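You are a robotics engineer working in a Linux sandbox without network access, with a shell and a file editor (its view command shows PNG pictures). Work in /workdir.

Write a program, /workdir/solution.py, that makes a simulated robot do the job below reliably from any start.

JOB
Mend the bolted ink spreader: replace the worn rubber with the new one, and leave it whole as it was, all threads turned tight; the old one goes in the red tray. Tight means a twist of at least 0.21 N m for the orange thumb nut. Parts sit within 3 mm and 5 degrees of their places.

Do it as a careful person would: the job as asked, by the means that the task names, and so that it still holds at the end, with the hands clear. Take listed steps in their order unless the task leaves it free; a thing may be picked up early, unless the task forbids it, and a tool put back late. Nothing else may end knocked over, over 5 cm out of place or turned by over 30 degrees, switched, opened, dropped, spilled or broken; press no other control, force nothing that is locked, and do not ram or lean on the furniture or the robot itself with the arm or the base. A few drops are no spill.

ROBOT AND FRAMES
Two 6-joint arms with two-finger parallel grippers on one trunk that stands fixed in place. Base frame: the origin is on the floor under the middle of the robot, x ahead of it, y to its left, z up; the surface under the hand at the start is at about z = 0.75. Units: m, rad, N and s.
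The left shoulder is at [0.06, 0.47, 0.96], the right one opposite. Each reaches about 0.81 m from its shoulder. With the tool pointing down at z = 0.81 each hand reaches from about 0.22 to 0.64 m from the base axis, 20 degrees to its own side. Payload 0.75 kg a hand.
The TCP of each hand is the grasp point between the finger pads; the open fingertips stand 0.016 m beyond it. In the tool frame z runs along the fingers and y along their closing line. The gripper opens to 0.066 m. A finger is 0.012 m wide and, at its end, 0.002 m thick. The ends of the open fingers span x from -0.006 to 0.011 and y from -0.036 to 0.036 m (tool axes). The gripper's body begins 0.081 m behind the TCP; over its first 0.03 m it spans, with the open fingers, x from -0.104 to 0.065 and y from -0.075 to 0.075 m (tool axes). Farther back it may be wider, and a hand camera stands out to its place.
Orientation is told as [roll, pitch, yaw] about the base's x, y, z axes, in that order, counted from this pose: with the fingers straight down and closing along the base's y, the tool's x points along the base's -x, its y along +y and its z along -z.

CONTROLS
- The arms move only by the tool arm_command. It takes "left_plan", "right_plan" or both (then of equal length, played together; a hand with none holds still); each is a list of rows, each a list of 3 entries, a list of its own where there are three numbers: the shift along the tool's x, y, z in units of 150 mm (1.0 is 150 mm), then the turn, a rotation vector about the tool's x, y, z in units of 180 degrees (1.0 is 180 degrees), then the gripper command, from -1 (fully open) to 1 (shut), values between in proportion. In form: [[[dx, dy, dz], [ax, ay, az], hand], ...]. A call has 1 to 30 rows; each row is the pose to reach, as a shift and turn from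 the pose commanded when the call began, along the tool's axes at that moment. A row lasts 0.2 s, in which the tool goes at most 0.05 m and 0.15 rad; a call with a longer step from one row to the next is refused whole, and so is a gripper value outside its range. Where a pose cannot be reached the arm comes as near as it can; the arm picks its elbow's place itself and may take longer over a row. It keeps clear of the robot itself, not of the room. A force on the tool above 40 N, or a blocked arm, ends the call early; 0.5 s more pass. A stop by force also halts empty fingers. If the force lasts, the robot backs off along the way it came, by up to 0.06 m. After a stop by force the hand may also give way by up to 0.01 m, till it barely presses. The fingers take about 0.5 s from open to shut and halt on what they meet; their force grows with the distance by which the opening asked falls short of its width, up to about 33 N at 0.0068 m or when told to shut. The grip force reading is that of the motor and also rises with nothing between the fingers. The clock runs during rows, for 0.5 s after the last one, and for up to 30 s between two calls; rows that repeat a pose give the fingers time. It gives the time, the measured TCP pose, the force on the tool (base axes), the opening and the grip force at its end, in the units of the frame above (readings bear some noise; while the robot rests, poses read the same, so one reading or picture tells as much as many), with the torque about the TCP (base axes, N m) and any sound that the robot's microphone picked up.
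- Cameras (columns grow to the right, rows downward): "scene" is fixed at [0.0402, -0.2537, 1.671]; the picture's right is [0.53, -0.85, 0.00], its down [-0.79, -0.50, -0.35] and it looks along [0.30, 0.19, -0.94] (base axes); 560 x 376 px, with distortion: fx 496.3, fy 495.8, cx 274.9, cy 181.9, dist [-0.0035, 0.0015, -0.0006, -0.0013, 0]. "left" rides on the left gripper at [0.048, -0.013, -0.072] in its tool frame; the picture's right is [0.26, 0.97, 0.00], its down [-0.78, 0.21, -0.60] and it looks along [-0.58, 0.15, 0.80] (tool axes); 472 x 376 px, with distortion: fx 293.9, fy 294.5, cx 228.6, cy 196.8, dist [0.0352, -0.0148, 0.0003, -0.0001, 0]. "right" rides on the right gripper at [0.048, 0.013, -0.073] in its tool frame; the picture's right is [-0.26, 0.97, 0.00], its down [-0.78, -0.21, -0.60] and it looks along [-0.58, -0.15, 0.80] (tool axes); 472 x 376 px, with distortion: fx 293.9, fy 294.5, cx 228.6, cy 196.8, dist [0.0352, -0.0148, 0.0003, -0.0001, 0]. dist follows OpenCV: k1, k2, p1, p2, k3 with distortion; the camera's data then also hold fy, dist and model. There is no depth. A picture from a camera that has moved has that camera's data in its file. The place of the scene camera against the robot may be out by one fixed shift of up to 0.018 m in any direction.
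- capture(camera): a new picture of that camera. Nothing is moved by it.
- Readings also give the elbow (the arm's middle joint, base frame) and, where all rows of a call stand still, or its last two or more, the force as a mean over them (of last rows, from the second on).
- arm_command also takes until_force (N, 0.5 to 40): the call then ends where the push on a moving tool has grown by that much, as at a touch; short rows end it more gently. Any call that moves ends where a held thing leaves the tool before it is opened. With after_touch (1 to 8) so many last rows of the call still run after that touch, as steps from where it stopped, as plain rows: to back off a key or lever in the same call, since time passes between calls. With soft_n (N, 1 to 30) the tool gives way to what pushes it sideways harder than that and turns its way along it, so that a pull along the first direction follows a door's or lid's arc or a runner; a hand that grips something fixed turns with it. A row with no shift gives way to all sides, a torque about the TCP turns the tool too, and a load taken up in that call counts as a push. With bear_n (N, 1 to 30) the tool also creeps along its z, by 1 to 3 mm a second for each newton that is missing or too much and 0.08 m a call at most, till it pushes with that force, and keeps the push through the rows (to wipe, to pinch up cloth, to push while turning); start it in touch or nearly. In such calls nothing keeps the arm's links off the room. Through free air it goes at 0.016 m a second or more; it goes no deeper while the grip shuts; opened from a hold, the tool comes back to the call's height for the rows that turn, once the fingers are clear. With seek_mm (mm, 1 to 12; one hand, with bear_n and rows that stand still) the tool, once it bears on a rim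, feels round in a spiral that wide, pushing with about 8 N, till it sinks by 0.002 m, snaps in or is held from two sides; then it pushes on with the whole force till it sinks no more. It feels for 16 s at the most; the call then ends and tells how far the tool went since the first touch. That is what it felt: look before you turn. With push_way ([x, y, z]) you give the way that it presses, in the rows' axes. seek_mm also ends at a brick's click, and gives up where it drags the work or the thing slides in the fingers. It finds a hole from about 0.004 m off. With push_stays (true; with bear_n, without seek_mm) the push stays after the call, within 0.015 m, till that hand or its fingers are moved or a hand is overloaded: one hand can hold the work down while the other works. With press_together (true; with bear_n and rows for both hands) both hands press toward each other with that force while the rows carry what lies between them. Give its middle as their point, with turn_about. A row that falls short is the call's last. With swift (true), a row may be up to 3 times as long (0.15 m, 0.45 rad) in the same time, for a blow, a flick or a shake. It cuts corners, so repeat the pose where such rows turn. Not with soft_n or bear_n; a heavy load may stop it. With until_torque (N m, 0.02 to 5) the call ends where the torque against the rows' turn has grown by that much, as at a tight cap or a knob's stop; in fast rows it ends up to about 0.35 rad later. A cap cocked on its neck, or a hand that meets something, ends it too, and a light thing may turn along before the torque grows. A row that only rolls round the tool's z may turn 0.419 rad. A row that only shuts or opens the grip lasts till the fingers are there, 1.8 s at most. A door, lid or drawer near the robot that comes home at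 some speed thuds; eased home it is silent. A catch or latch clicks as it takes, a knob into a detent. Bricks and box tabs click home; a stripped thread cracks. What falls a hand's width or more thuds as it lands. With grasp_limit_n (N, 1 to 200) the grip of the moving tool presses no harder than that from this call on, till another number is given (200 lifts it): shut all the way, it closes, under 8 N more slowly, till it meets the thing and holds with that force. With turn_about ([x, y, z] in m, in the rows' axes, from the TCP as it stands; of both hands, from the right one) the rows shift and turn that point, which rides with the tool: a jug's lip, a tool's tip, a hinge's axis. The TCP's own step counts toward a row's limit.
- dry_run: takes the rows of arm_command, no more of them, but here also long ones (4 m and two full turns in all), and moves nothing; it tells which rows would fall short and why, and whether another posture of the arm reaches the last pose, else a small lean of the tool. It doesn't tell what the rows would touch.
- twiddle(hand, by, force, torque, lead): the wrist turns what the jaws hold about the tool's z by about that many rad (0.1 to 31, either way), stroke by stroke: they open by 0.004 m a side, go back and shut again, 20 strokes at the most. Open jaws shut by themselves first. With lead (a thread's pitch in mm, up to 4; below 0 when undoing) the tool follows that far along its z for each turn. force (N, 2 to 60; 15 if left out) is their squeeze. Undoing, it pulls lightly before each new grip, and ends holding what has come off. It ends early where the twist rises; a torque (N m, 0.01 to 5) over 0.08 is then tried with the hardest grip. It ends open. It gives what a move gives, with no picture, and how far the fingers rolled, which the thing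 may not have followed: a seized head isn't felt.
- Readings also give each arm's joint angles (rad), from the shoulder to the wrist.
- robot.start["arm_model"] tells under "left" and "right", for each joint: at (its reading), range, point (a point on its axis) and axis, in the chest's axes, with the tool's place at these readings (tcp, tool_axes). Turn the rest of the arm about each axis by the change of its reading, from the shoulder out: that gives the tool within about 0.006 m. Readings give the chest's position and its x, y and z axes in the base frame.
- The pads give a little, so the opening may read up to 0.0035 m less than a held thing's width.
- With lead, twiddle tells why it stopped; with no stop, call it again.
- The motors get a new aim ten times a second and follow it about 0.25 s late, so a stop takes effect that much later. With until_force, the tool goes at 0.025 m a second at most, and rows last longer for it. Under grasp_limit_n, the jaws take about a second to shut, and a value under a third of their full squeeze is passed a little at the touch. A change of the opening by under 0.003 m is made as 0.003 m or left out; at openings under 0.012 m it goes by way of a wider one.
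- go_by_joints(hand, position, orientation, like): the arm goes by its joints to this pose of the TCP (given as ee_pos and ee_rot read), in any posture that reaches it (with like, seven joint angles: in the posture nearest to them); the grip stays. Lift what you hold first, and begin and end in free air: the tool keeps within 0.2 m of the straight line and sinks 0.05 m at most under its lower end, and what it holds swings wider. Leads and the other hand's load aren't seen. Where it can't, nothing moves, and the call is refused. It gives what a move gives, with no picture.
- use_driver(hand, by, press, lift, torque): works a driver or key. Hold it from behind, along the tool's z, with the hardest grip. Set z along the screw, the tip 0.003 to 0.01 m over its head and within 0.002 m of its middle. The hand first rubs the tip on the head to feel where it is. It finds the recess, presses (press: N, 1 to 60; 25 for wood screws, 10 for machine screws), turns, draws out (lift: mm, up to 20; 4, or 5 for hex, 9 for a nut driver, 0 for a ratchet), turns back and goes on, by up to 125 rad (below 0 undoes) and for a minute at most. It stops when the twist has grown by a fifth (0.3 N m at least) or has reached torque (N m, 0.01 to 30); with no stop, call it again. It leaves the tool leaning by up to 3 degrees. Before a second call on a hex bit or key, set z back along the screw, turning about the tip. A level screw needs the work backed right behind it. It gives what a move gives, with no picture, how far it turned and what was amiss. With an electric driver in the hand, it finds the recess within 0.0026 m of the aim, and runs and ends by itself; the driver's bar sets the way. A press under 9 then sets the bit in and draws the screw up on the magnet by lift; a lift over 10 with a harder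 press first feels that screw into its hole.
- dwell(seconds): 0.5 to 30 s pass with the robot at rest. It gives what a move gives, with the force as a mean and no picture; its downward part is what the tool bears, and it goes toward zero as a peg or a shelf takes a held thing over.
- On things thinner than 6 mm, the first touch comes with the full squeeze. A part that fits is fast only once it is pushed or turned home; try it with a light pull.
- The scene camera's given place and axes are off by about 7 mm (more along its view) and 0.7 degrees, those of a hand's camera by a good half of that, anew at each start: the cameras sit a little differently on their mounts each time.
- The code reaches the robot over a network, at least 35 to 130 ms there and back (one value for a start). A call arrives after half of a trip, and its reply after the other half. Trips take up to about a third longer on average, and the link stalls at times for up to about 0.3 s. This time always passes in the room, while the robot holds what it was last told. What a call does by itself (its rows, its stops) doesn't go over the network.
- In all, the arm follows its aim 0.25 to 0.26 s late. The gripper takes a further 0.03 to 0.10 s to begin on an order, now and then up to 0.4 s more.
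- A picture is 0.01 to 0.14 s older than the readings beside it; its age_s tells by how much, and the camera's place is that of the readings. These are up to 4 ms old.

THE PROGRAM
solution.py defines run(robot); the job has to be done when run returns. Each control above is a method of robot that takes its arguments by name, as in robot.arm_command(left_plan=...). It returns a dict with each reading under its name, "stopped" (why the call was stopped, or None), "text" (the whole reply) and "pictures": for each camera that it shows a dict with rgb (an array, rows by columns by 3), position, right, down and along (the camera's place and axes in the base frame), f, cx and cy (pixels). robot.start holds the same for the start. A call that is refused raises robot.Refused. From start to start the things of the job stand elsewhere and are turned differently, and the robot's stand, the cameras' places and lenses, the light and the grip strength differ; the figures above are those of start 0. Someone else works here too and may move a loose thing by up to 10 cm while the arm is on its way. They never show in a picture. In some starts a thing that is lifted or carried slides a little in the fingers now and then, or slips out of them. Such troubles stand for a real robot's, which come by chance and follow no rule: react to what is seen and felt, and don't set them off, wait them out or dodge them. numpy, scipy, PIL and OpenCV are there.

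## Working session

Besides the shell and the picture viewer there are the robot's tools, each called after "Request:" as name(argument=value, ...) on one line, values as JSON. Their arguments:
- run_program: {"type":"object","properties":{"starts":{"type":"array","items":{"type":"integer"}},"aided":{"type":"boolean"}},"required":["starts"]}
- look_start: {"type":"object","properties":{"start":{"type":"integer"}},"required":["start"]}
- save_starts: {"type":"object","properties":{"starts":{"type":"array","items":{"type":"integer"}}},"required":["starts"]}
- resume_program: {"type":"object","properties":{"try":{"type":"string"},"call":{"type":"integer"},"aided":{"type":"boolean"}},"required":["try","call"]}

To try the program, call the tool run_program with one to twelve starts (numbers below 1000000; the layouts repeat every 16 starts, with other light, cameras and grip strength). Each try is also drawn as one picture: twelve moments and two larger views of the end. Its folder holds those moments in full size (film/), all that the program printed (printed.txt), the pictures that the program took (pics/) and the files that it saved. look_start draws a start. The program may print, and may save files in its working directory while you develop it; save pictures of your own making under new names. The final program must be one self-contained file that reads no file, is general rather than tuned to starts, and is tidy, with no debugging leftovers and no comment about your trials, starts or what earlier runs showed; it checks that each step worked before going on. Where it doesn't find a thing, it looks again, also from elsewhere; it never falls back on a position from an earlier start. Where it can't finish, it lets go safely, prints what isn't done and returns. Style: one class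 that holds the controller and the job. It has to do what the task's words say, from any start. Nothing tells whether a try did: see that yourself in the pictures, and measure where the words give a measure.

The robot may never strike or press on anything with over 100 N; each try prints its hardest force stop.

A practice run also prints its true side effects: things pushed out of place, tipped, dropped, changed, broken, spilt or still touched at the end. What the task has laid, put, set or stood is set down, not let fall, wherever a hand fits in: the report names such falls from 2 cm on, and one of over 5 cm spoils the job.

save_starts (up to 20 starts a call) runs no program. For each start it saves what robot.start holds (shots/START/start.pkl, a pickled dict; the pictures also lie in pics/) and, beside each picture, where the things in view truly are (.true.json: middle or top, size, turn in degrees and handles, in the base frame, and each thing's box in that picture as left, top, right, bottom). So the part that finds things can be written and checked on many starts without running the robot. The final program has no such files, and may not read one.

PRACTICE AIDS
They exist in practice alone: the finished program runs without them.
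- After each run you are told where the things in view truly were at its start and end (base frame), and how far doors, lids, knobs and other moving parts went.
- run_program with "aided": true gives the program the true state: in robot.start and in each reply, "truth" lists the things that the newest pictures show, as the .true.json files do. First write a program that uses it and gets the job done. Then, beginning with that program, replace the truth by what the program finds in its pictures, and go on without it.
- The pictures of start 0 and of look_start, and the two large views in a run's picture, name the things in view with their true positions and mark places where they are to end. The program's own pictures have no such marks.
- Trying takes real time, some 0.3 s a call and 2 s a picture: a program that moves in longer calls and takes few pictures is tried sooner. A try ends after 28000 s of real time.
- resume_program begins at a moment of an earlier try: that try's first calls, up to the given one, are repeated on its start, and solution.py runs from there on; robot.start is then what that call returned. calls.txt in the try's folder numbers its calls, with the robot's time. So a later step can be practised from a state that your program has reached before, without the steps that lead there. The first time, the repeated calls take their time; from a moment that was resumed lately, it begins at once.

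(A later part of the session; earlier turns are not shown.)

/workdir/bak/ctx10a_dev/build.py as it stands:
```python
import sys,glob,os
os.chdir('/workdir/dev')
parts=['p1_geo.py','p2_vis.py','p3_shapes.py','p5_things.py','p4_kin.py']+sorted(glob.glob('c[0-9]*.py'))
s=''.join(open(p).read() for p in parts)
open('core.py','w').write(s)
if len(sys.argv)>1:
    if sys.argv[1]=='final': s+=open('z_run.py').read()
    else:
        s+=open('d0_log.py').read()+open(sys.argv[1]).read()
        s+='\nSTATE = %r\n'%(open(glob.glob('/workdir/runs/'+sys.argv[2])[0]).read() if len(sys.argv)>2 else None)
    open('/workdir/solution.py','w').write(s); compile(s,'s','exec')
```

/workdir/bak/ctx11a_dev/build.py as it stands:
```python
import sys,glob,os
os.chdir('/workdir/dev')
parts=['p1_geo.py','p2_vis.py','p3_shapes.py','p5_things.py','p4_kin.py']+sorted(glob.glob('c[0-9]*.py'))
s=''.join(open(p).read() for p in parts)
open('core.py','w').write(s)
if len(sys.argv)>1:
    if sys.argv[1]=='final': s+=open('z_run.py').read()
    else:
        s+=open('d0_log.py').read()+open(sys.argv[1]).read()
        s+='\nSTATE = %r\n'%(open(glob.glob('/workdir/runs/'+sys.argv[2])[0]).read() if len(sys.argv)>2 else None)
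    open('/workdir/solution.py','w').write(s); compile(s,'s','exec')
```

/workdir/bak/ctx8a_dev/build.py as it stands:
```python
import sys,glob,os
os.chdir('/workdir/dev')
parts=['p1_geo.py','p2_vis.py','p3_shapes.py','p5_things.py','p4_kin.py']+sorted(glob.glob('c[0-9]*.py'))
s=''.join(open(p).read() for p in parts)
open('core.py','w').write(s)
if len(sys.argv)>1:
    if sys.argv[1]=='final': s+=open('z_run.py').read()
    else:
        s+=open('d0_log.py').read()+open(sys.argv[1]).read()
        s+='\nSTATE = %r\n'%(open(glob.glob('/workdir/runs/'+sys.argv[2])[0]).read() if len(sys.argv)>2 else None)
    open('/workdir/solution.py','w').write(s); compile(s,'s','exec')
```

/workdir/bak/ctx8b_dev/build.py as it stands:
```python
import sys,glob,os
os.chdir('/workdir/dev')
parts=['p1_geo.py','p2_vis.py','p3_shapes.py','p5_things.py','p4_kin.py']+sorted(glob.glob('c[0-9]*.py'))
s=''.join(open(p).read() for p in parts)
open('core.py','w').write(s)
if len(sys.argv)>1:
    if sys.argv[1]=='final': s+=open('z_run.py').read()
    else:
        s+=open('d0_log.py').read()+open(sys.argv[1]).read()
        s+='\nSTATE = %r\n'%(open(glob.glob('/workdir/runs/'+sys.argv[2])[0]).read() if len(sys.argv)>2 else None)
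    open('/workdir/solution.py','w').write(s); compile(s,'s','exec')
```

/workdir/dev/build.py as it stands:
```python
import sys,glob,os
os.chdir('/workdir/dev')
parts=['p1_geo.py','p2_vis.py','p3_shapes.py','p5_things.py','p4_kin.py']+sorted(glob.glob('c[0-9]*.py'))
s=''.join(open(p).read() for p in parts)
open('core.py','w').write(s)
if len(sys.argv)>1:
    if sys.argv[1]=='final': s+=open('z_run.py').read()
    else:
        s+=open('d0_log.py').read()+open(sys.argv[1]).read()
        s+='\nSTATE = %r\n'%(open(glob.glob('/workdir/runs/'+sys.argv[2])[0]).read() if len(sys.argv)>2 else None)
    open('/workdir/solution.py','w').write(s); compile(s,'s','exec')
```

```bash
cd /workdir; awk '/MARK s09/{f=1} f' runs/043_start164/dev.txt | sed -n '1,125p' | cut -c1-150 | grep -v "^\[[0-9]* [0-9]*s\] move"
```

```text
[222 415s] MARK s09
[222 415s] PLAN thumb nut -> spreader ('right', array([ 0.,  0., 19.]), array([ 0.,  0., -1.]), array([-0.71,  0.71,  0.  ]))
[226 429s]   sight spreader 0.85 0.77 0.97 [ 1.12 -2.45 -0.25] [ 0.01 -0.08 -0.06] err [ 0.08 -1.49  0.09] tilt 0
[228 432s]   sight thumb nut 0.91 0.91 1.00 [-101.31  -76.09   -0.47] [-0.79 -0.47 89.63] err [ 0.58 -0.06 -0.48] tilt 0
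[231 437s] settle x1 r [-0.2  -0.13  0.4   0.26  3.69 -2.72] q6 0.27 F [ 0.  -0.3 -0.2] M [-0.05  0.   -0.01] w 43.7 0.1
[233 440s] settle x1 r [ 0.06 -0.26  0.51  2.14 -1.87  1.24] q6 0.27 F [-0.9 -0.3  0.1] M [ 0.06 -0.04  0.02] w 43.7 0.1
[234 440s]   sight thumb nut NONE
[234 440s] TROUBLE the thumb nut is not between the fingers
[239 447s]   sight thumb nut 0.91 0.61 1.00 [-121.94  -13.69   -0.83] [-0.4  -2.62 -1.44] err [ 0.69  0.37 -0.84] tilt 0
[239 447s] PLAN thumb nut -> spreader ('right', array([ 0.,  0., 19.]), array([ 0.,  0., -1.]), array([-1.,  0.,  0.]))
[241 451s]   sight spreader 0.84 0.74 0.97 [ 0.99 -2.01 -0.02] [-0.04 -0.15 -0.06] err [-0.09 -1.02  0.36] tilt 0
[243 455s]   sight thumb nut 0.92 0.92 1.00 [-123.01  -14.76   -0.93] [-0.72 -0.69 -1.28] err [-0.1  -0.66 -0.93] tilt 0
[246 460s] settle x1 r [-0.19  0.56 -0.99  2.43  1.41  5.33] q6 1.17 F [ 0.4  2.  -0.8] M [-0.09 -0.01  0.02] w 43.7 0.0
[247 462s] settle x0 r [ 0.44 -0.57  0.43 -2.36 -0.33 -2.36] q6 1.18 F [-1.  -1.7 -0.3] M [ 0.09 -0.01  0.  ] w 43.7 0.1
[248 462s]   sight thumb nut 0.90 0.90 1.00 [-122.78  -14.07   -1.23] [-0.5  -0.48 -1.03] err [ 0.16  0.   -1.23] tilt 0
[249 465s] shut r [-123.05  -15.03   18.81] q6 1.18 F [-1.1 -1.1  0.3] M [ 0.1  -0.03  0.05] w 27.1 12.5
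[251 468s]   held thumb nut 0.90 0.72 [ 0.06  0.04 19.84] up [ -0.14  -0.36 -57.3 ] err [-1.35  0.29 -0.52] tilt 0
[253 470s]   held thumb nut 0.90 0.72 [ 0.09  0.07 19.88] up [ -0.19  -0.51 -57.3 ] err [-1.49 -1.17 -1.48] tilt 1
[253 470s]   sight spreader 0.65 0.47 1.00 [-2.58 -4.59 -3.34] [-0.2   0.57  0.52] err [-3.25 -3.19 -3.35] tilt 0
[262 484s] settle x7 r [ 0.31 -0.07  0.38  1.21 -2.34  1.03] q6 0.95 F [-0.9 -1.   0.2] M [-0.04  0.02  0.  ] w 27.1 12.7
[268 492s]    trace (1.7 1.6 16.1) (1.1 0.8 15.1) (0.6 0.5 14.3) (0.3 -0.1 9.7) (0.9 1.3 9.3) (0.9 0.7 9.6)
[268 492s] creep [-2. -4. 64.] None r [ 0.92  0.74  9.62  4.11 -3.67 -0.28] q6 0.95 F [-1.3 -2.7  1.3] M [0.05 0.   0.  ] w 27.1 12.5
[269 494s] bear +1 r [-0.43 -3.03 73.79] q6 0.95 F [-4.6 -6.1 11. ] M [ 0.13 -0.1   0.01] w 27.1 12.3
[270 494s]   held thumb nut 0.87 0.70 [ 0.13  0.   19.8 ] up [ -0.24  -0.23 -57.3 ] err [-0.52 -1.13 -0.01] tilt 1
[271 496s] bear -1 r [-1.45 -1.47 69.85] q6 0.95 F [5.3 7.4 2.3] M [-0.04  0.14 -0.03] w 26.9 16.4
[271 496s] START_NUT False [-1.57 -1.6  50.05]
[271 496s] TROUBLE the thumb nut does not get down to its place on the spreader
[273 498s]    trace (-1.4 -0.3 -2.7)
[273 498s] creep [-0. -1. 73.] None r [-1.39 -0.29 -2.73 -1.28  3.18  1.33] q6 0.95 F [ 5.   7.5 -0.3] M [-0.04  0.02  0.02] w 26.9 16.6
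[276 502s]   held thumb nut 0.91 0.73 [ 0.02 -0.01 19.91] up [  0.55  -0.09 -57.3 ] err [-1.03 -0.61  0.06] tilt 0
[276 502s]   sight spreader 0.79 0.60 1.00 [-0.66 -2.02 -0.4 ] [0.11 0.25 0.4 ] err [ 0.48 -0.87 -0.23] tilt 0
[279 506s] settle x1 r [0.27 0.2  1.17 2.2  0.49 2.15] q6 0.93 F [-3.8 -6.1 -1. ] M [ 0.05 -0.11  0.  ] w 26.9 15.8
[283 512s]    trace (1.4 0.9 6.8) (0.8 0.3 6.6) (1.0 0.3 6.6) (1.1 0.5 6.7)
[283 512s] creep [-0. -2. 67.] None r [ 1.09  0.49  6.68  9.44 -8.29 -1.13] q6 0.93 F [4.1 6.  7.7] M [0.   0.16 0.  ] w 26.9 16.1
[284 513s] bear +1 r [ 1.24 -1.59 73.97] q6 0.93 F [-3.5 -4.9 13. ] M [-0.03  0.05  0.01] w 26.9 16.2
[285 513s]   held thumb nut 0.83 0.67 [ 0.15  0.04 19.67] up [  0.09  -0.26 -57.3 ] err [-0.99 -0.48  0.31] tilt 1
[286 515s] bear -1 r [ 0.71 -2.2  73.74] q6 0.93 F [-5.2 -6.3  1.6] M [ 0.06 -0.01  0.02] w 26.9 16.3
[286 515s] START_NUT False [ 0.37 -2.07 54.08]
[286 515s] TROUBLE the thumb nut does not get down to its place on the spreader
[288 517s]    trace (-0.4 1.2 -2.4)
[288 517s] creep [ 1. -2. 76.] None r [-0.44  1.15 -2.36  4.14 -3.62 -1.29] q6 0.93 F [1.4 1.5 1.1] M [-0.06  0.01  0.01] w 26.9 15.7
[292 522s]   held thumb nut 0.90 0.72 [ 0.18 -0.01 19.81] up [ -0.71  -0.05 -57.3 ] err [-0.69  0.54  0.54] tilt 1
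[292 522s]   sight spreader 0.79 0.61 1.00 [-0.06 -1.25 -0.  ] [0.04 0.08 0.46] err [ 0.98 -0.03  0.25] tilt 0
[297 530s] settle x3 r [-0.27 -0.13  0.38  2.34  1.72  0.04] q6 0.93 F [ 2.4  3.2 -0.8] M [-0.08  0.05 -0.02] w 26.9 15.8
[300 534s]    trace (0.0 -0.7 6.3) (0.8 0.4 6.0) (1.1 0.7 5.8)
[300 534s] creep [-0. -1. 68.] None r [ 1.05  0.7   5.77  5.92 -6.6   0.3 ] q6 0.93 F [3.1 4.7 8.3] M [-0.11  0.08  0.  ] w 26.9 15.4
[301 535s] bear +1 r [ 1.86 -0.39 73.76] q6 0.93 F [ 0.   0.  11.7] M [-0.06  0.18  0.04] w 26.9 16.0
[302 535s]   held thumb nut 0.84 0.67 [ 0.32 -0.07 19.57] up [ -0.89   0.16 -57.29] err [-0.12 -1.33  0.19] tilt 1
[303 537s] bear -1 r [ 1.71  0.14 73.73] q6 0.93 F [0.6 0.8 3.2] M [-0.09  0.05  0.  ] w 26.9 15.8
[303 537s] START_NUT False [ 1.79  0.23 54.16]
[303 537s] TROUBLE the thumb nut does not get down to its place on the spreader
[305 539s]    trace (-1.5 -0.2 -2.2)
[305 539s] creep [ 3.  0. 76.] None r [-1.55 -0.15 -2.23 -1.51  3.57 -0.07] q6 0.93 F [-1.7 -2.6  0.1] M [ 0.03 -0.05 -0.01] w 26.9 15.8
[309 547s] settle x0 r [-0.64 -1.5   0.11 -2.96  4.15 -4.56] q6 1.02 F [ 0.6  0.  -0.8] M [-0.05  0.03 -0.02] w 26.9 15.6
[314 556s]   sight thumb nut 0.88 0.88 1.00 [-100.31  -72.96   -0.67] [-0.66 -0.47 -0.1 ] err [-0.38  0.14 -0.67] tilt 0
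[314 556s] PLAN thumb nut -> spreader ('right', array([ 0.,  0., 19.]), array([ 0.,  0., -1.]), array([-0.71,  0.71,  0.  ]))
[316 558s]   sight spreader 0.85 0.72 0.96 [-0.74 -1.62 -0.5 ] [ 0.12 -0.22  0.34] err [ 0.13 -0.51 -0.08] tilt 0
[318 561s]   sight thumb nut 0.96 0.96 1.00 [-99.89 -72.66  -0.31] [-0.58 -0.46  0.12] err [ 0.04  0.42 -0.31] tilt 0
[320 564s] settle x0 r [ 0.29  0.2  -1.52 -3.54  2.99  0.09] q6 1.83 F [ 1.5  1.3 -1.2] M [-0.06 -0.01 -0.03] w 43.9 0.0
[321 566s] settle x0 r [ 0.39  0.85  0.79  4.06 -2.91  0.15] q6 1.83 F [ 3.   2.  -0.8] M [-0.07  0.04  0.02] w 43.9 0.0
[322 566s]   sight thumb nut 0.92 0.92 1.00 [-99.4  -72.81  -0.78] [-0.56 -0.47  0.12] err [ 0.53  0.27 -0.78] tilt 0
[323 569s] shut r [-99.93 -71.32  19.37] q6 1.83 F [ 0.6 -0.8  0. ] M [ 0.07 -0.05  0.  ] w 26.9 12.2
[325 572s]   held thumb nut 0.90 0.74 [-1.11  0.05 20.22] up [  0.04   0.23 -57.3 ] err [-0.17  0.52 -0.29] tilt 0
[327 574s]   held thumb nut 0.90 0.73 [-1.05 -0.   20.23] up [ -0.21   0.52 -57.3 ] err [-1.67 -0.4  -0.15] tilt 0
[327 574s]   sight spreader 0.81 0.52 0.88 [-0.79 -2.48 -0.31] [-0.33 -0.07  0.08] err [ 0.17 -1.24  0.03] tilt 0
[329 578s] settle x0 r [-0.06  0.21 -0.98  3.01  0.61 -1.38] q6 1.74 F [ 2.8  4.4 -0.7] M [-0.07  0.11 -0.02] w 26.9 12.2
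[334 585s]    trace (-1.1 -0.8 6.6) (-0.7 0.0 8.5) (-0.8 0.9 4.2) (-0.5 0.8 3.5) (-0.6 1.2 2.4)
[334 585s] creep [-2. -1. 68.] None r [-0.63  1.19  2.37  2.97  1.99  1.5 ] q6 1.74 F [2.3 4.4 0.6] M [-0.17  0.12  0.01] w 26.9 12.4
[335 586s] bear +1 r [-2.24 -0.24 70.08] q6 1.74 F [-1.4 -2.   8.4] M [-0.1   0.15 -0.01] w 26.9 12.5
[336 586s]   held thumb nut 0.93 0.76 [-1.04  0.08 20.21] up [  0.14   0.15 -57.3 ] err [-0.33  0.11 -0.13] tilt 0
[337 588s] arm_command {'until_torque': 0.2} STOP: None | right joints allow a turn about the tool's z of: [0.175, -5.76]
[337 588s] roll 1.01 None r [-0.93  0.28 70.03] q6 2.74 F [0.5 1.  8.9] M [-0.13  0.13  0.05] w 26.9 12.5
[338 589s] bear -1 r [-1.34  0.18 70.09] q6 2.75 F [ 1.4  2.3 -2.1] M [-0.12  0.1   0.04] w 26.6 16.1
[338 589s] START_NUT True [-1.26 -0.85 49.87]
[342 594s]   sight thumb nut 0.90 0.90 1.00 [-1.26 -0.72 49.68] [ -0.21  -0.09 -58.19] err [-0.25  0.31 -0.32] tilt 0
[345 596s]   sight thumb nut 0.92 0.92 1.00 [-1.07 -0.63 49.71] [ -0.25   0.18 -58.16] err [-0.03  0.38 -0.29] tilt 0
[347 601s] roll -5.50 None r [-0.57  0.18 90.12] q6 -2.75 F [-1.5 -1.7 -1. ] M [ 0.07  0.02 -0.03] w 39.6 0.1
[350 606s] settle x2 r [-0.53  0.22  0.27 -2.22  2.54  1.57] q6 -2.75 F [-3.4 -5.   0.7] M [ 0.09 -0.03 -0.02] w 39.6 0.1
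[351 608s] shut r [ 0.   -0.09 69.66] q6 -2.75 F [-0.5 -0.3  0.3] M [ 0.05 -0.04  0.  ] w 26.9 15.6
[352 609s] bear +1 r [ 0.18 -0.13 69.88] q6 -2.75 F [-4.6 -6.4  6.3] M [ 0.18 -0.07  0.05] w 26.9 16.4
[353 613s] arm_command {'until_torque': 0.1} STOP: None | right joints allow a turn about the tool's z of: [0.175, -5.76]
[353 613s] roll 5.50 None r [-0.65  1.03 68.29] q6 2.74 F [ 2.3  4.6 10.1] M [-0.1   0.07  0.04] w 26.6 15.3
```

```bash
cd /workdir/dev; python3 build.py final; cp ../solution.py ../bak/final_044.py; awk 'length>120' ../solution.py | wc -l; python3 -m pyflakes ../solution.py 2>&1 | head; grep -n "open(\|pickle\|truth" ../solution.py; tail -8 ../solution.py
```

```text
0
python3.13: No module named pyflakes
        if steps:
            print("Not done:", "; ".join(words for words, _ in steps))
        else:
            print("The spreader is mended and the worn rubber lies in the red tray.")


def run(robot):
    SpreaderRepair(robot).mend()
```

Request:
run_program(starts=[176,177,178,179,180,181,182,183,184,185,186,187])

```text
start 176: the program ran to its end; ended at 620 s after 365 calls; force stops 0; side effects: none; picture: runs/044_start176/film.png
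truly, at the start (base frame, m): new rubber middle [0.386, 0.071, 0.768], turned 19.0 degrees; clamp bar middle [0.405, -0.11, 0.789], turned -90.0 degrees; orange thumb nut middle [0.405, -0.11, 0.802], turned -90.0 degrees; worn rubber middle [0.394, -0.11, 0.779], turned -90.0 degrees; red tray top [0.395, -0.35, 0.754], turned -100.0 degrees; spares board middle [0.387, 0.143, 0.758], turned -95.0 degrees; spreader handle middle [0.436, -0.11, 0.783], turned -90.0 degrees; spreader jig middle [0.425, -0.11, 0.762], turned -90.0 degrees; red tray middle [0.395, -0.35, 0.764], turned -100.0 degrees; spreader leaflet middle [0.612, -0.134, 0.883], turned -90.0 degrees
truly, at the end (base frame, m): new rubber middle [0.394, -0.109, 0.779], turned -91.0 degrees; clamp bar middle [0.405, -0.109, 0.789], turned -90.0 degrees; orange thumb nut middle [0.405, -0.109, 0.802], turned -138.0 degrees; worn rubber middle [0.395, -0.352, 0.758], turned -10.0 degrees; red tray top [0.395, -0.35, 0.754], turned -100.0 degrees; red tray middle [0.395, -0.35, 0.764], turned -100.0 degrees; rubber band middle [0.458, -0.531, 0.751], turned -90.0 degrees; rubber band middle [0.48, -0.605, 0.754], turned -90.0 degrees; rubber band middle [0.482, -0.601, 0.752], turned -90.0 degrees; rubber band middle [0.489, -0.6, 0.755], turned -90.0 degrees; rubber band middle [0.488, -0.599, 0.751], turned -90.0 degrees; jar lid middle [0.564, -0.576, 0.813], turned -90.0 degrees; masking tape wad middle [0.432, -0.665, 0.758], turned -115.0 degrees; cloth scrap middle [0.526, 0.308, 0.751], its own corners [[0.499, 0.354, 0.751], [0.504, 0.291, 0.751], [0.543, 0.264, 0.751], [0.563, 0.324, 0.751]], 100% lying open; cardboard sheet middle [0.375, -0.69, 0.752], turned -90.0 degrees; pigment jar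 middle [0.564, -0.576, 0.784], turned -90.0 degrees
Mishap: the clamp bar is not between the fingers
The spreader is mended and the worn rubber lies in the red tray.

start 177: the program ran to its end; ended at 632 s after 361 calls; force stops 0; side effects: none; picture: runs/044_start177/film.png
truly, at the start (base frame, m): new rubber middle [0.403, 0.328, 0.768], turned -170.0 degrees; clamp bar middle [0.405, 0.04, 0.789], turned -90.0 degrees; orange thumb nut middle [0.405, 0.04, 0.802], turned -90.0 degrees; worn rubber middle [0.394, 0.04, 0.779], turned -90.0 degrees; red tray top [0.385, -0.17, 0.754], turned -94.0 degrees; red tray middle [0.385, -0.17, 0.764], turned -94.0 degrees; spreader handle middle [0.436, 0.04, 0.783], turned -90.0 degrees; spreader jig middle [0.425, 0.04, 0.762], turned -90.0 degrees; spares board middle [0.379, 0.325, 0.758], turned -90.0 degrees; spreader leaflet middle [0.617, 0.011, 0.883], turned -91.0 degrees
truly, at the end (base frame, m): new rubber middle [0.395, 0.041, 0.779], turned -91.0 degrees; clamp bar middle [0.405, 0.041, 0.789], turned -91.0 degrees; orange thumb nut middle [0.405, 0.04, 0.802], turned -179.0 degrees; worn rubber middle [0.382, -0.169, 0.758], turned -4.0 degrees; red tray top [0.385, -0.17, 0.754], turned -94.0 degrees; spares board middle [0.379, 0.324, 0.758], turned -90.0 degrees; cardboard sheet middle [0.375, -0.54, 0.752], turned -90.0 degrees; masking tape wad middle [0.432, -0.515, 0.758], turned -115.0 degrees; rubber band middle [0.459, -0.381, 0.751], turned -90.0 degrees; rubber band middle [0.48, -0.455, 0.754], turned -90.0 degrees; rubber band middle [0.482, -0.451, 0.752], turned -90.0 degrees; rubber band middle [0.489, -0.45, 0.755], turned -90.0 degrees; rubber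 band middle [0.488, -0.449, 0.751], turned -90.0 degrees; cardboard disc middle [0.483, -0.51, 0.751], turned -90.0 degrees; jar lid middle [0.564, -0.426, 0.813], turned -90.0 degrees; cloth scrap middle [0.526, 0.458, 0.751], its own corners [[0.499, 0.504, 0.751], [0.504, 0.441, 0.751], [0.543, 0.414, 0.751], [0.563, 0.474, 0.751]], 100% lying open
Mishap: the thumb nut is not between the fingers
The spreader is mended and the worn rubber lies in the red tray.

start 178: the program ran to its end; ended at 621 s after 334 calls; force stops 0; side effects: none; picture: runs/044_start178/film.png
truly, at the start (base frame, m): new rubber middle [0.263, 0.303, 0.77], turned 101.0 degrees; clamp bar middle [0.355, -0.01, 0.789], turned -90.0 degrees; orange thumb nut middle [0.355, -0.01, 0.802], turned -90.0 degrees; worn rubber middle [0.344, -0.01, 0.779], turned -90.0 degrees; red tray top [0.352, -0.236, 0.754], turned -86.0 degrees; spares board middle [0.346, 0.233, 0.758], turned -91.0 degrees; spreader handle middle [0.386, -0.01, 0.783], turned -90.0 degrees; spreader jig middle [0.375, -0.01, 0.762], turned -90.0 degrees; red tray middle [0.352, -0.236, 0.764], turned -86.0 degrees; spreader leaflet middle [0.566, -0.042, 0.883], turned -91.0 degrees; foam offcut middle [0.585, 0.244, 0.752], its own corners [[0.508, 0.325, 0.752], [0.495, 0.182, 0.752], [0.659, 0.187, 0.752], [0.676, 0.284, 0.752]], 100% lying open; flowered cloth middle [0.593, 0.312, 0.753], its own corners [[0.485, 0.425, 0.753], [0.475, 0.222, 0.751], [0.689, 0.28, 0.756], [0.665, 0.372, 0.752]], 100% lying open; cloth scrap middle [0.476, 0.408, 0.751], its own corners [[0.449, 0.454, 0.751], [0.454, 0.391, 0.751], [0.493, 0.364, 0.751], [0.513, 0.424, 0.751]], 100% lying open
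truly, at the end (base frame, m): new rubber middle [0.345, -0.01, 0.779], turned -90.0 degrees; clamp bar middle [0.356, -0.011, 0.789], turned -90.0 degrees; orange thumb nut middle [0.356, -0.011, 0.802], turned 172.0 degrees; worn rubber middle [0.353, -0.234, 0.758], turned -176.0 degrees; red tray top [0.352, -0.235, 0.754], turned -86.0 degrees; rubber band middle [0.409, -0.431, 0.751], turned -90.0 degrees; jar lid middle [0.514, -0.476, 0.813], turned -90.0 degrees; rubber band middle [0.43, -0.505, 0.754], turned -90.0 degrees; masking tape wad middle [0.382, -0.565, 0.758], turned -115.0 degrees; rubber band middle [0.432, -0.501, 0.752], turned -90.0 degrees; rubber band middle [0.439, -0.5, 0.755], turned -90.0 degrees; rubber band middle [0.438, -0.499, 0.751], turned -90.0 degrees; cardboard sheet middle [0.325, -0.59, 0.752], turned -90.0 degrees; cord offcut middle [0.461, -0.432, 0.752]; cardboard disc middle [0.433, -0.56, 0.751], turned -90.0 degrees; pigment jar middle [0.514, -0.476, 0.784], turned -90.0 degrees
The spreader is mended and the worn rubber lies in the red tray.

start 179: the program ran to its end; ended at 2509 s after 775 calls; force stops 0; side effects: none; picture: runs/044_start179/film.png
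truly, at the start (base frame, m): new rubber middle [0.293, 0.338, 0.769], turned -47.0 degrees; clamp bar middle [0.355, 0.04, 0.789], turned -90.0 degrees; orange thumb nut middle [0.355, 0.04, 0.802], turned -90.0 degrees; worn rubber middle [0.344, 0.04, 0.779], turned -90.0 degrees; red tray top [0.35, -0.154, 0.754], turned -82.0 degrees; red tray middle [0.35, -0.154, 0.764], turned -82.0 degrees; spreader handle middle [0.386, 0.04, 0.783], turned -90.0 degrees; spreader jig middle [0.375, 0.04, 0.762], turned -90.0 degrees; spreader leaflet middle [0.585, 0.01, 0.883], turned -90.0 degrees; spares board middle [0.366, 0.281, 0.758], turned -91.0 degrees; rubber band middle [0.409, -0.381, 0.751], turned -90.0 degrees; cord offcut middle [0.461, -0.382, 0.752]; foam offcut middle [0.585, 0.294, 0.752], its own corners [[0.508, 0.375, 0.752], [0.495, 0.232, 0.752], [0.659, 0.237, 0.752], [0.676, 0.334, 0.752]], 100% lying open; flowered cloth middle [0.593, 0.362, 0.753], its own corners [[0.485, 0.475, 0.753], [0.475, 0.272, 0.751], [0.689, 0.33, 0.756], [0.665, 0.422, 0.752]], 100% lying open
truly, at the end (base frame, m): new rubber middle [0.342, 0.04, 0.792], turned -90.0 degrees; clamp bar middle [0.256, 0.015, 0.755], turned -90.0 degrees; orange thumb nut middle [0.256, 0.117, 0.758], turned -95.0 degrees; worn rubber middle [0.35, -0.154, 0.758], turned -172.0 degrees; red tray top [0.351, -0.154, 0.754], turned -82.0 degrees; bottle cap middle [0.504, -0.553, 0.89], turned -162.0 degrees; masking tape wad middle [0.382, -0.515, 0.758], turned -115.0 degrees; cardboard sheet middle [0.325, -0.54, 0.752], turned -90.0 degrees; rubber band middle [0.409, -0.381, 0.751], turned -90.0 degrees; rubber band middle [0.43, -0.455, 0.754], turned -90.0 degrees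; rubber band middle [0.432, -0.451, 0.752], turned -90.0 degrees; rubber band middle [0.439, -0.45, 0.755], turned -90.0 degrees; rubber band middle [0.438, -0.449, 0.751], turned -90.0 degrees; jar lid middle [0.514, -0.426, 0.813], turned -90.0 degrees; cardboard disc middle [0.433, -0.51, 0.751], turned -90.0 degrees; spares board middle [0.366, 0.281, 0.758], turned -91.0 degrees
Mishap: the left arm was stopped: stopped in row 8 (left hand): the held thing left the tool; the commanded pose is now the measured one
Mishap: the new rubber is nowhere to be seen
Mishap: the new rubber is nowhere to be seen
Mishap: the new rubber is nowhere to be seen
Mishap: the new rubber is nowhere to be seen
Mishap: the new rubber is nowhere to be seen
Mishap: the new rubber is nowhere to be seen
Mishap: the new rubber is nowhere to be seen
Mishap: the new rubber is nowhere to be seen
Mishap: the new rubber is nowhere to be seen
Mishap: the new rubber is nowhere to be seen
Mishap: the new rubber is nowhere to be seen
Not done: put the new rubber on; put the clamp bar on; screw the thumb nut on tight; check the whole spreader

start 180: the program ran to its end; ended at 654 s after 358 calls; force stops 0; side effects: none; picture: runs/044_start180/film.png
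truly, at the start (base frame, m): new rubber middle [0.337, 0.268, 0.769], turned -141.0 degrees; clamp bar middle [0.405, -0.01, 0.789], turned -90.0 degrees; orange thumb nut middle [0.405, -0.01, 0.802], turned -90.0 degrees; worn rubber middle [0.394, -0.01, 0.779], turned -90.0 degrees; red tray top [0.369, -0.204, 0.754], turned -87.0 degrees; red tray middle [0.369, -0.204, 0.764], turned -87.0 degrees; spares board middle [0.38, 0.27, 0.758], turned -87.0 degrees; spreader handle middle [0.436, -0.01, 0.783], turned -90.0 degrees; spreader jig middle [0.425, -0.01, 0.762], turned -90.0 degrees; spreader leaflet middle [0.615, -0.044, 0.883], turned -88.0 degrees; rubber band middle [0.458, -0.431, 0.751], turned -90.0 degrees; cord offcut middle [0.511, -0.432, 0.752]; rubber band middle [0.489, -0.5, 0.755], turned -90.0 degrees; rubber band middle [0.482, -0.501, 0.752], turned -90.0 degrees; rubber band middle [0.488, -0.499, 0.751], turned -90.0 degrees; rubber band middle [0.48, -0.505, 0.754], turned -90.0 degrees
truly, at the end (base frame, m): new rubber middle [0.395, -0.011, 0.779], turned -91.0 degrees; clamp bar middle [0.405, -0.011, 0.789], turned -91.0 degrees; orange thumb nut middle [0.405, -0.01, 0.802], turned -167.0 degrees; worn rubber middle [0.368, -0.202, 0.758], turned -176.0 degrees; red tray top [0.37, -0.203, 0.754], turned -87.0 degrees; cardboard sheet middle [0.375, -0.59, 0.752], turned -90.0 degrees; rubber band middle [0.458, -0.431, 0.751], turned -90.0 degrees; masking tape wad middle [0.432, -0.565, 0.758], turned -115.0 degrees; spares board middle [0.38, 0.27, 0.758], turned -87.0 degrees; rubber band middle [0.48, -0.505, 0.754], turned -90.0 degrees; rubber band middle [0.482, -0.501, 0.752], turned -90.0 degrees; rubber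 band middle [0.489, -0.5, 0.755], turned -90.0 degrees; rubber band middle [0.488, -0.499, 0.751], turned -90.0 degrees; cord offcut middle [0.511, -0.432, 0.752]; cardboard disc middle [0.483, -0.56, 0.751], turned -90.0 degrees; jar lid middle [0.564, -0.476, 0.813], turned -90.0 degrees
Mishap: the new rubber has moved
The spreader is mended and the worn rubber lies in the red tray.

start 181: the program ran to its end; ended at 631 s after 373 calls; force stops 0; side effects: none; picture: runs/044_start181/film.png
truly, at the start (base frame, m): new rubber middle [0.456, 0.138, 0.768], turned 10.0 degrees; clamp bar middle [0.405, -0.11, 0.789], turned -90.0 degrees; orange thumb nut middle [0.405, -0.11, 0.802], turned -90.0 degrees; worn rubber middle [0.394, -0.11, 0.779], turned -90.0 degrees; red tray top [0.401, -0.307, 0.754], turned -98.0 degrees; spreader handle middle [0.436, -0.11, 0.783], turned -90.0 degrees; red tray middle [0.401, -0.307, 0.764], turned -98.0 degrees; spreader jig middle [0.425, -0.11, 0.762], turned -90.0 degrees; spares board middle [0.391, 0.188, 0.758], turned -87.0 degrees; spreader leaflet middle [0.635, -0.14, 0.883], turned -90.0 degrees
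truly, at the end (base frame, m): new rubber middle [0.395, -0.11, 0.779], turned -91.0 degrees; clamp bar middle [0.406, -0.109, 0.789], turned -91.0 degrees; orange thumb nut middle [0.405, -0.11, 0.802], turned -115.0 degrees; worn rubber middle [0.4, -0.307, 0.758], turned -8.0 degrees; red tray middle [0.401, -0.307, 0.764], turned -98.0 degrees; rubber band middle [0.459, -0.531, 0.751], turned -90.0 degrees; spares board middle [0.391, 0.188, 0.758], turned -87.0 degrees; rubber band middle [0.48, -0.605, 0.754], turned -90.0 degrees; rubber band middle [0.482, -0.601, 0.752], turned -90.0 degrees; rubber band middle [0.489, -0.6, 0.755], turned -90.0 degrees; rubber band middle [0.488, -0.599, 0.751], turned -90.0 degrees; masking tape wad middle [0.432, -0.665, 0.758], turned -115.0 degrees; cardboard sheet middle [0.375, -0.69, 0.752], turned -90.0 degrees; pigment jar middle [0.564, -0.576, 0.784], turned -90.0 degrees; cardboard disc middle [0.483, -0.66, 0.751], turned -90.0 degrees; cardboard disc middle [0.522, -0.635, 0.751], turned -90.0 degrees
Mishap: the clamp bar is not between the fingers
The spreader is mended and the worn rubber lies in the red tray.

start 182: the program ran to its end; ended at 603 s after 336 calls; force stops 0; side effects: none; picture: runs/044_start182/film.png
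truly, at the start (base frame, m): new rubber middle [0.343, 0.328, 0.771], turned -124.0 degrees; clamp bar middle [0.355, 0.04, 0.789], turned -90.0 degrees; orange thumb nut middle [0.355, 0.04, 0.802], turned -90.0 degrees; worn rubber middle [0.344, 0.04, 0.779], turned -90.0 degrees; red tray top [0.33, -0.185, 0.754], turned -81.0 degrees; red tray middle [0.33, -0.185, 0.764], turned -81.0 degrees; spreader handle middle [0.386, 0.04, 0.783], turned -90.0 degrees; spreader jig middle [0.375, 0.04, 0.762], turned -90.0 degrees; spares board middle [0.352, 0.289, 0.758], turned -88.0 degrees; spreader leaflet middle [0.585, 0.01, 0.883], turned -90.0 degrees; rubber band middle [0.408, -0.381, 0.751], turned -90.0 degrees; cord offcut middle [0.461, -0.382, 0.752]; foam offcut middle [0.585, 0.294, 0.752], its own corners [[0.508, 0.375, 0.752], [0.495, 0.232, 0.752], [0.659, 0.237, 0.752], [0.676, 0.334, 0.752]], 100% lying open; flowered cloth middle [0.593, 0.362, 0.753], its own corners [[0.485, 0.475, 0.753], [0.475, 0.272, 0.751], [0.689, 0.33, 0.756], [0.665, 0.422, 0.752]], 100% lying open
truly, at the end (base frame, m): new rubber middle [0.345, 0.039, 0.779], turned -90.0 degrees; clamp bar middle [0.356, 0.04, 0.789], turned -90.0 degrees; orange thumb nut middle [0.355, 0.04, 0.802], turned -170.0 degrees; worn rubber middle [0.327, -0.187, 0.758], turned -171.0 degrees; red tray top [0.33, -0.184, 0.754], turned -81.0 degrees; bottle cap middle [0.504, -0.553, 0.89], turned -162.0 degrees; masking tape wad middle [0.382, -0.515, 0.758], turned -115.0 degrees; cardboard sheet middle [0.325, -0.54, 0.752], turned -90.0 degrees; rubber band middle [0.408, -0.381, 0.751], turned -90.0 degrees; rubber band middle [0.43, -0.455, 0.754], turned -90.0 degrees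; rubber band middle [0.432, -0.451, 0.752], turned -90.0 degrees; rubber band middle [0.439, -0.45, 0.755], turned -90.0 degrees; rubber band middle [0.438, -0.449, 0.751], turned -90.0 degrees; jar lid middle [0.514, -0.426, 0.813], turned -90.0 degrees; cardboard disc middle [0.433, -0.51, 0.751], turned -90.0 degrees; spares board middle [0.352, 0.288, 0.758], turned -88.0 degrees
The spreader is mended and the worn rubber lies in the red tray.

start 183: the program ran to its end; ended at 682 s after 387 calls; force stops 0; side effects: none; picture: runs/044_start183/film.png
truly, at the start (base frame, m): new rubber middle [0.396, 0.272, 0.77], turned 68.0 degrees; clamp bar middle [0.455, 0.04, 0.789], turned -90.0 degrees; orange thumb nut middle [0.455, 0.04, 0.802], turned -90.0 degrees; worn rubber middle [0.444, 0.04, 0.779], turned -90.0 degrees; red tray top [0.436, -0.19, 0.754], turned -72.0 degrees; spares board middle [0.436, 0.278, 0.758], turned -91.0 degrees; red tray middle [0.436, -0.19, 0.764], turned -72.0 degrees; spreader handle middle [0.486, 0.04, 0.783], turned -90.0 degrees; spreader jig middle [0.475, 0.04, 0.762], turned -90.0 degrees
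truly, at the end (base frame, m): new rubber middle [0.445, 0.04, 0.779], turned -91.0 degrees; clamp bar middle [0.456, 0.04, 0.789], turned -91.0 degrees; orange thumb nut middle [0.455, 0.04, 0.802], turned -132.0 degrees; worn rubber middle [0.437, -0.193, 0.758], turned -162.0 degrees; red tray top [0.437, -0.194, 0.754], turned -72.0 degrees; cardboard sheet middle [0.425, -0.54, 0.752], turned -90.0 degrees; masking tape wad middle [0.482, -0.515, 0.758], turned -115.0 degrees; spares board middle [0.437, 0.278, 0.758], turned -91.0 degrees; rubber band middle [0.508, -0.381, 0.751], turned -90.0 degrees; rubber band middle [0.53, -0.455, 0.754], turned -90.0 degrees; rubber band middle [0.532, -0.451, 0.752], turned -90.0 degrees; rubber band middle [0.539, -0.45, 0.755], turned -90.0 degrees; rubber band middle [0.538, -0.449, 0.751], turned -90.0 degrees; bottle cap middle [0.604, -0.553, 0.89], turned -162.0 degrees; cardboard disc middle [0.533, -0.51, 0.751], turned -90.0 degrees; cord offcut middle [0.561, -0.382, 0.752]
The spreader is mended and the worn rubber lies in the red tray.

start 184: the program ran to its end; ended at 588 s after 348 calls; force stops 0; side effects: none; picture: runs/044_start184/film.png
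truly, at the start (base frame, m): new rubber middle [0.323, 0.341, 0.771], turned 98.0 degrees; clamp bar middle [0.405, 0.04, 0.789], turned -90.0 degrees; orange thumb nut middle [0.405, 0.04, 0.802], turned -90.0 degrees; worn rubber middle [0.394, 0.04, 0.779], turned -90.0 degrees; red tray top [0.37, -0.206, 0.754], turned -83.0 degrees; red tray middle [0.37, -0.206, 0.764], turned -83.0 degrees; spreader handle middle [0.436, 0.04, 0.783], turned -90.0 degrees; spreader jig middle [0.425, 0.04, 0.762], turned -90.0 degrees; spreader leaflet middle [0.635, 0.01, 0.883], turned -90.0 degrees; spares board middle [0.405, 0.306, 0.758], turned -91.0 degrees; rubber band middle [0.458, -0.381, 0.751], turned -90.0 degrees; cord offcut middle [0.511, -0.382, 0.752]; jar lid middle [0.564, -0.426, 0.813], turned -90.0 degrees; rubber band middle [0.489, -0.45, 0.755], turned -90.0 degrees; rubber band middle [0.488, -0.449, 0.751], turned -90.0 degrees; rubber band middle [0.482, -0.451, 0.752], turned -90.0 degrees
truly, at the end (base frame, m): new rubber middle [0.395, 0.04, 0.779], turned -91.0 degrees; clamp bar middle [0.406, 0.039, 0.789], turned -91.0 degrees; orange thumb nut middle [0.406, 0.039, 0.802], turned -150.0 degrees; worn rubber middle [0.369, -0.207, 0.758], turned -173.0 degrees; red tray top [0.37, -0.206, 0.754], turned -83.0 degrees; cardboard sheet middle [0.375, -0.54, 0.752], turned -90.0 degrees; masking tape wad middle [0.432, -0.515, 0.758], turned -115.0 degrees; spares board middle [0.405, 0.306, 0.758], turned -91.0 degrees; rubber band middle [0.458, -0.381, 0.751], turned -90.0 degrees; bottle cap middle [0.554, -0.553, 0.89], turned -162.0 degrees; rubber band middle [0.48, -0.455, 0.754], turned -90.0 degrees; rubber band middle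 [0.482, -0.451, 0.752], turned -90.0 degrees; rubber band middle [0.489, -0.45, 0.755], turned -90.0 degrees; rubber band middle [0.488, -0.449, 0.751], turned -90.0 degrees; cardboard disc middle [0.483, -0.51, 0.751], turned -90.0 degrees; jar lid middle [0.564, -0.426, 0.813], turned -90.0 degrees
The spreader is mended and the worn rubber lies in the red tray.

start 185: the program ran to its end; ended at 590 s after 343 calls; force stops 0; side effects: none; picture: runs/044_start185/film.png
truly, at the start (base frame, m): new rubber middle [0.424, 0.117, 0.77], turned -163.0 degrees; clamp bar middle [0.405, -0.11, 0.789], turned -90.0 degrees; orange thumb nut middle [0.405, -0.11, 0.802], turned -90.0 degrees; worn rubber middle [0.394, -0.11, 0.779], turned -90.0 degrees; red tray top [0.376, -0.343, 0.754], turned -102.0 degrees; red tray middle [0.376, -0.343, 0.764], turned -102.0 degrees; spares board middle [0.375, 0.127, 0.758], turned -91.0 degrees; spreader handle middle [0.436, -0.11, 0.783], turned -90.0 degrees; spreader jig middle [0.425, -0.11, 0.762], turned -90.0 degrees; rubber band middle [0.458, -0.531, 0.751], turned -90.0 degrees; spreader leaflet middle [0.626, -0.146, 0.883], turned -89.0 degrees; cord offcut middle [0.511, -0.532, 0.752]; jar lid middle [0.564, -0.576, 0.813], turned -90.0 degrees; foam offcut middle [0.635, 0.144, 0.752], its own corners [[0.558, 0.225, 0.752], [0.545, 0.082, 0.752], [0.709, 0.087, 0.752], [0.726, 0.184, 0.752]], 100% lying open; flowered cloth middle [0.643, 0.211, 0.753], its own corners [[0.535, 0.325, 0.753], [0.525, 0.122, 0.751], [0.739, 0.18, 0.756], [0.715, 0.272, 0.752]], 100% lying open; rubber band middle [0.489, -0.6, 0.755], turned -90.0 degrees
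truly, at the end (base frame, m): new rubber middle [0.395, -0.108, 0.779], turned -91.0 degrees; clamp bar middle [0.406, -0.109, 0.789], turned -91.0 degrees; orange thumb nut middle [0.405, -0.109, 0.802], turned -143.0 degrees; worn rubber middle [0.375, -0.342, 0.758], turned -12.0 degrees; red tray top [0.376, -0.343, 0.754], turned -102.0 degrees; red tray middle [0.376, -0.343, 0.764], turned -102.0 degrees; rubber band middle [0.458, -0.531, 0.751], turned -90.0 degrees; cord offcut middle [0.511, -0.532, 0.752]; rubber band middle [0.48, -0.605, 0.754], turned -90.0 degrees; rubber band middle [0.482, -0.601, 0.752], turned -90.0 degrees; rubber band middle [0.489, -0.6, 0.755], turned -90.0 degrees; rubber band middle [0.488, -0.599, 0.751], turned -90.0 degrees; jar lid middle [0.564, -0.576, 0.813], turned -90.0 degrees; masking tape wad middle [0.432, -0.665, 0.758], turned -115.0 degrees; cloth scrap middle [0.526, 0.308, 0.751], its own corners [[0.499, 0.354, 0.751], [0.504, 0.291, 0.751], [0.543, 0.264, 0.751], [0.563, 0.324, 0.751]], 100% lying open; cardboard sheet middle [0.375, -0.69, 0.752], turned -90.0 degrees
The spreader is mended and the worn rubber lies in the red tray.

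start 186: the program ran to its end; ended at 643 s after 375 calls; force stops 0; side effects: none; picture: runs/044_start186/film.png
truly, at the start (base frame, m): new rubber middle [0.483, 0.18, 0.771], turned 169.0 degrees; clamp bar middle [0.455, -0.16, 0.789], turned -90.0 degrees; orange thumb nut middle [0.455, -0.16, 0.802], turned -90.0 degrees; worn rubber middle [0.444, -0.16, 0.779], turned -90.0 degrees; red tray top [0.435, -0.389, 0.754], turned -89.0 degrees; spares board middle [0.457, 0.102, 0.758], turned -91.0 degrees; red tray middle [0.435, -0.389, 0.764], turned -89.0 degrees; spreader handle middle [0.486, -0.16, 0.783], turned -90.0 degrees; spreader jig middle [0.475, -0.16, 0.762], turned -90.0 degrees; spreader leaflet middle [0.685, -0.19, 0.883], turned -90.0 degrees; rubber band middle [0.508, -0.581, 0.751], turned -90.0 degrees; cloth scrap middle [0.576, 0.258, 0.751], its own corners [[0.549, 0.304, 0.751], [0.554, 0.241, 0.751], [0.593, 0.214, 0.751], [0.613, 0.274, 0.751]], 100% lying open; cord offcut middle [0.561, -0.582, 0.752]; foam offcut middle [0.685, 0.094, 0.752], its own corners [[0.608, 0.175, 0.752], [0.595, 0.032, 0.752], [0.759, 0.037, 0.752], [0.776, 0.134, 0.752]], 100% lying open; flowered cloth middle [0.693, 0.161, 0.753], its own corners [[0.585, 0.275, 0.753], [0.575, 0.072, 0.751], [0.789, 0.13, 0.756], [0.765, 0.222, 0.752]], 100% lying open; jar lid middle [0.614, -0.626, 0.813], turned -90.0 degrees
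truly, at the end (base frame, m): new rubber middle [0.445, -0.158, 0.779], turned -91.0 degrees; clamp bar middle [0.456, -0.158, 0.789], turned -91.0 degrees; orange thumb nut middle [0.455, -0.159, 0.802], turned 176.0 degrees; worn rubber middle [0.435, -0.387, 0.758], turned 1.0 degrees; red tray top [0.436, -0.389, 0.754], turned -89.0 degrees; red tray middle [0.436, -0.389, 0.764], turned -89.0 degrees; rubber band middle [0.508, -0.581, 0.751], turned -90.0 degrees; cord offcut middle [0.561, -0.582, 0.752]; rubber band middle [0.53, -0.655, 0.754], turned -90.0 degrees; rubber band middle [0.532, -0.651, 0.752], turned -90.0 degrees; rubber band middle [0.539, -0.65, 0.755], turned -90.0 degrees; rubber band middle [0.538, -0.649, 0.751], turned -90.0 degrees; masking tape wad middle [0.482, -0.715, 0.758], turned -115.0 degrees; jar lid middle [0.614, -0.626, 0.813], turned -90.0 degrees; cardboard sheet middle [0.425, -0.74, 0.752], turned -90.0 degrees; spreader handle middle [0.486, -0.16, 0.783], turned -91.0 degrees
The spreader is mended and the worn rubber lies in the red tray.

start 187: the program ran to its end; ended at 761 s after 442 calls; force stops 0; side effects: none; picture: runs/044_start187/film.png
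truly, at the start (base frame, m): new rubber middle [0.5, 0.145, 0.77], turned 110.0 degrees; clamp bar middle [0.455, -0.06, 0.789], turned -90.0 degrees; orange thumb nut middle [0.455, -0.06, 0.802], turned -90.0 degrees; worn rubber middle [0.444, -0.06, 0.779], turned -90.0 degrees; red tray top [0.461, -0.309, 0.754], turned -92.0 degrees; spares board middle [0.44, 0.198, 0.758], turned -99.0 degrees; spreader handle middle [0.486, -0.06, 0.783], turned -90.0 degrees; spreader jig middle [0.475, -0.06, 0.762], turned -90.0 degrees; red tray middle [0.461, -0.309, 0.764], turned -92.0 degrees
truly, at the end (base frame, m): new rubber middle [0.445, -0.059, 0.779], turned -91.0 degrees; clamp bar middle [0.456, -0.059, 0.789], turned -91.0 degrees; orange thumb nut middle [0.455, -0.059, 0.802], turned -137.0 degrees; worn rubber middle [0.461, -0.31, 0.758], turned -2.0 degrees; red tray top [0.461, -0.309, 0.754], turned -92.0 degrees; red tray middle [0.461, -0.309, 0.764], turned -92.0 degrees; rubber band middle [0.508, -0.481, 0.751], turned -90.0 degrees; cardboard sheet middle [0.425, -0.64, 0.752], turned -90.0 degrees; masking tape wad middle [0.482, -0.615, 0.758], turned -115.0 degrees; spares board middle [0.44, 0.198, 0.758], turned -99.0 degrees; cord offcut middle [0.561, -0.482, 0.752]; cloth scrap middle [0.576, 0.358, 0.751], its own corners [[0.549, 0.404, 0.751], [0.554, 0.341, 0.751], [0.593, 0.314, 0.751], [0.613, 0.374, 0.751]], 100% lying open; cardboard disc middle [0.533, -0.61, 0.751], turned -90.0 degrees; jar lid middle [0.614, -0.526, 0.813], turned -90.0 degrees; pigment jar middle [0.614, -0.526, 0.784], turned -90.0 degrees; rubber band middle [0.536, -0.663, 0.752], turned -90.0 degrees
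Mishap: the thumb nut does not get down to its place on the spreader
Mishap: the thumb nut does not get down to its place on the spreader
Mishap: the thumb nut does not get down to its place on the spreader
The spreader is mended and the worn rubber lies in the red tray.
```

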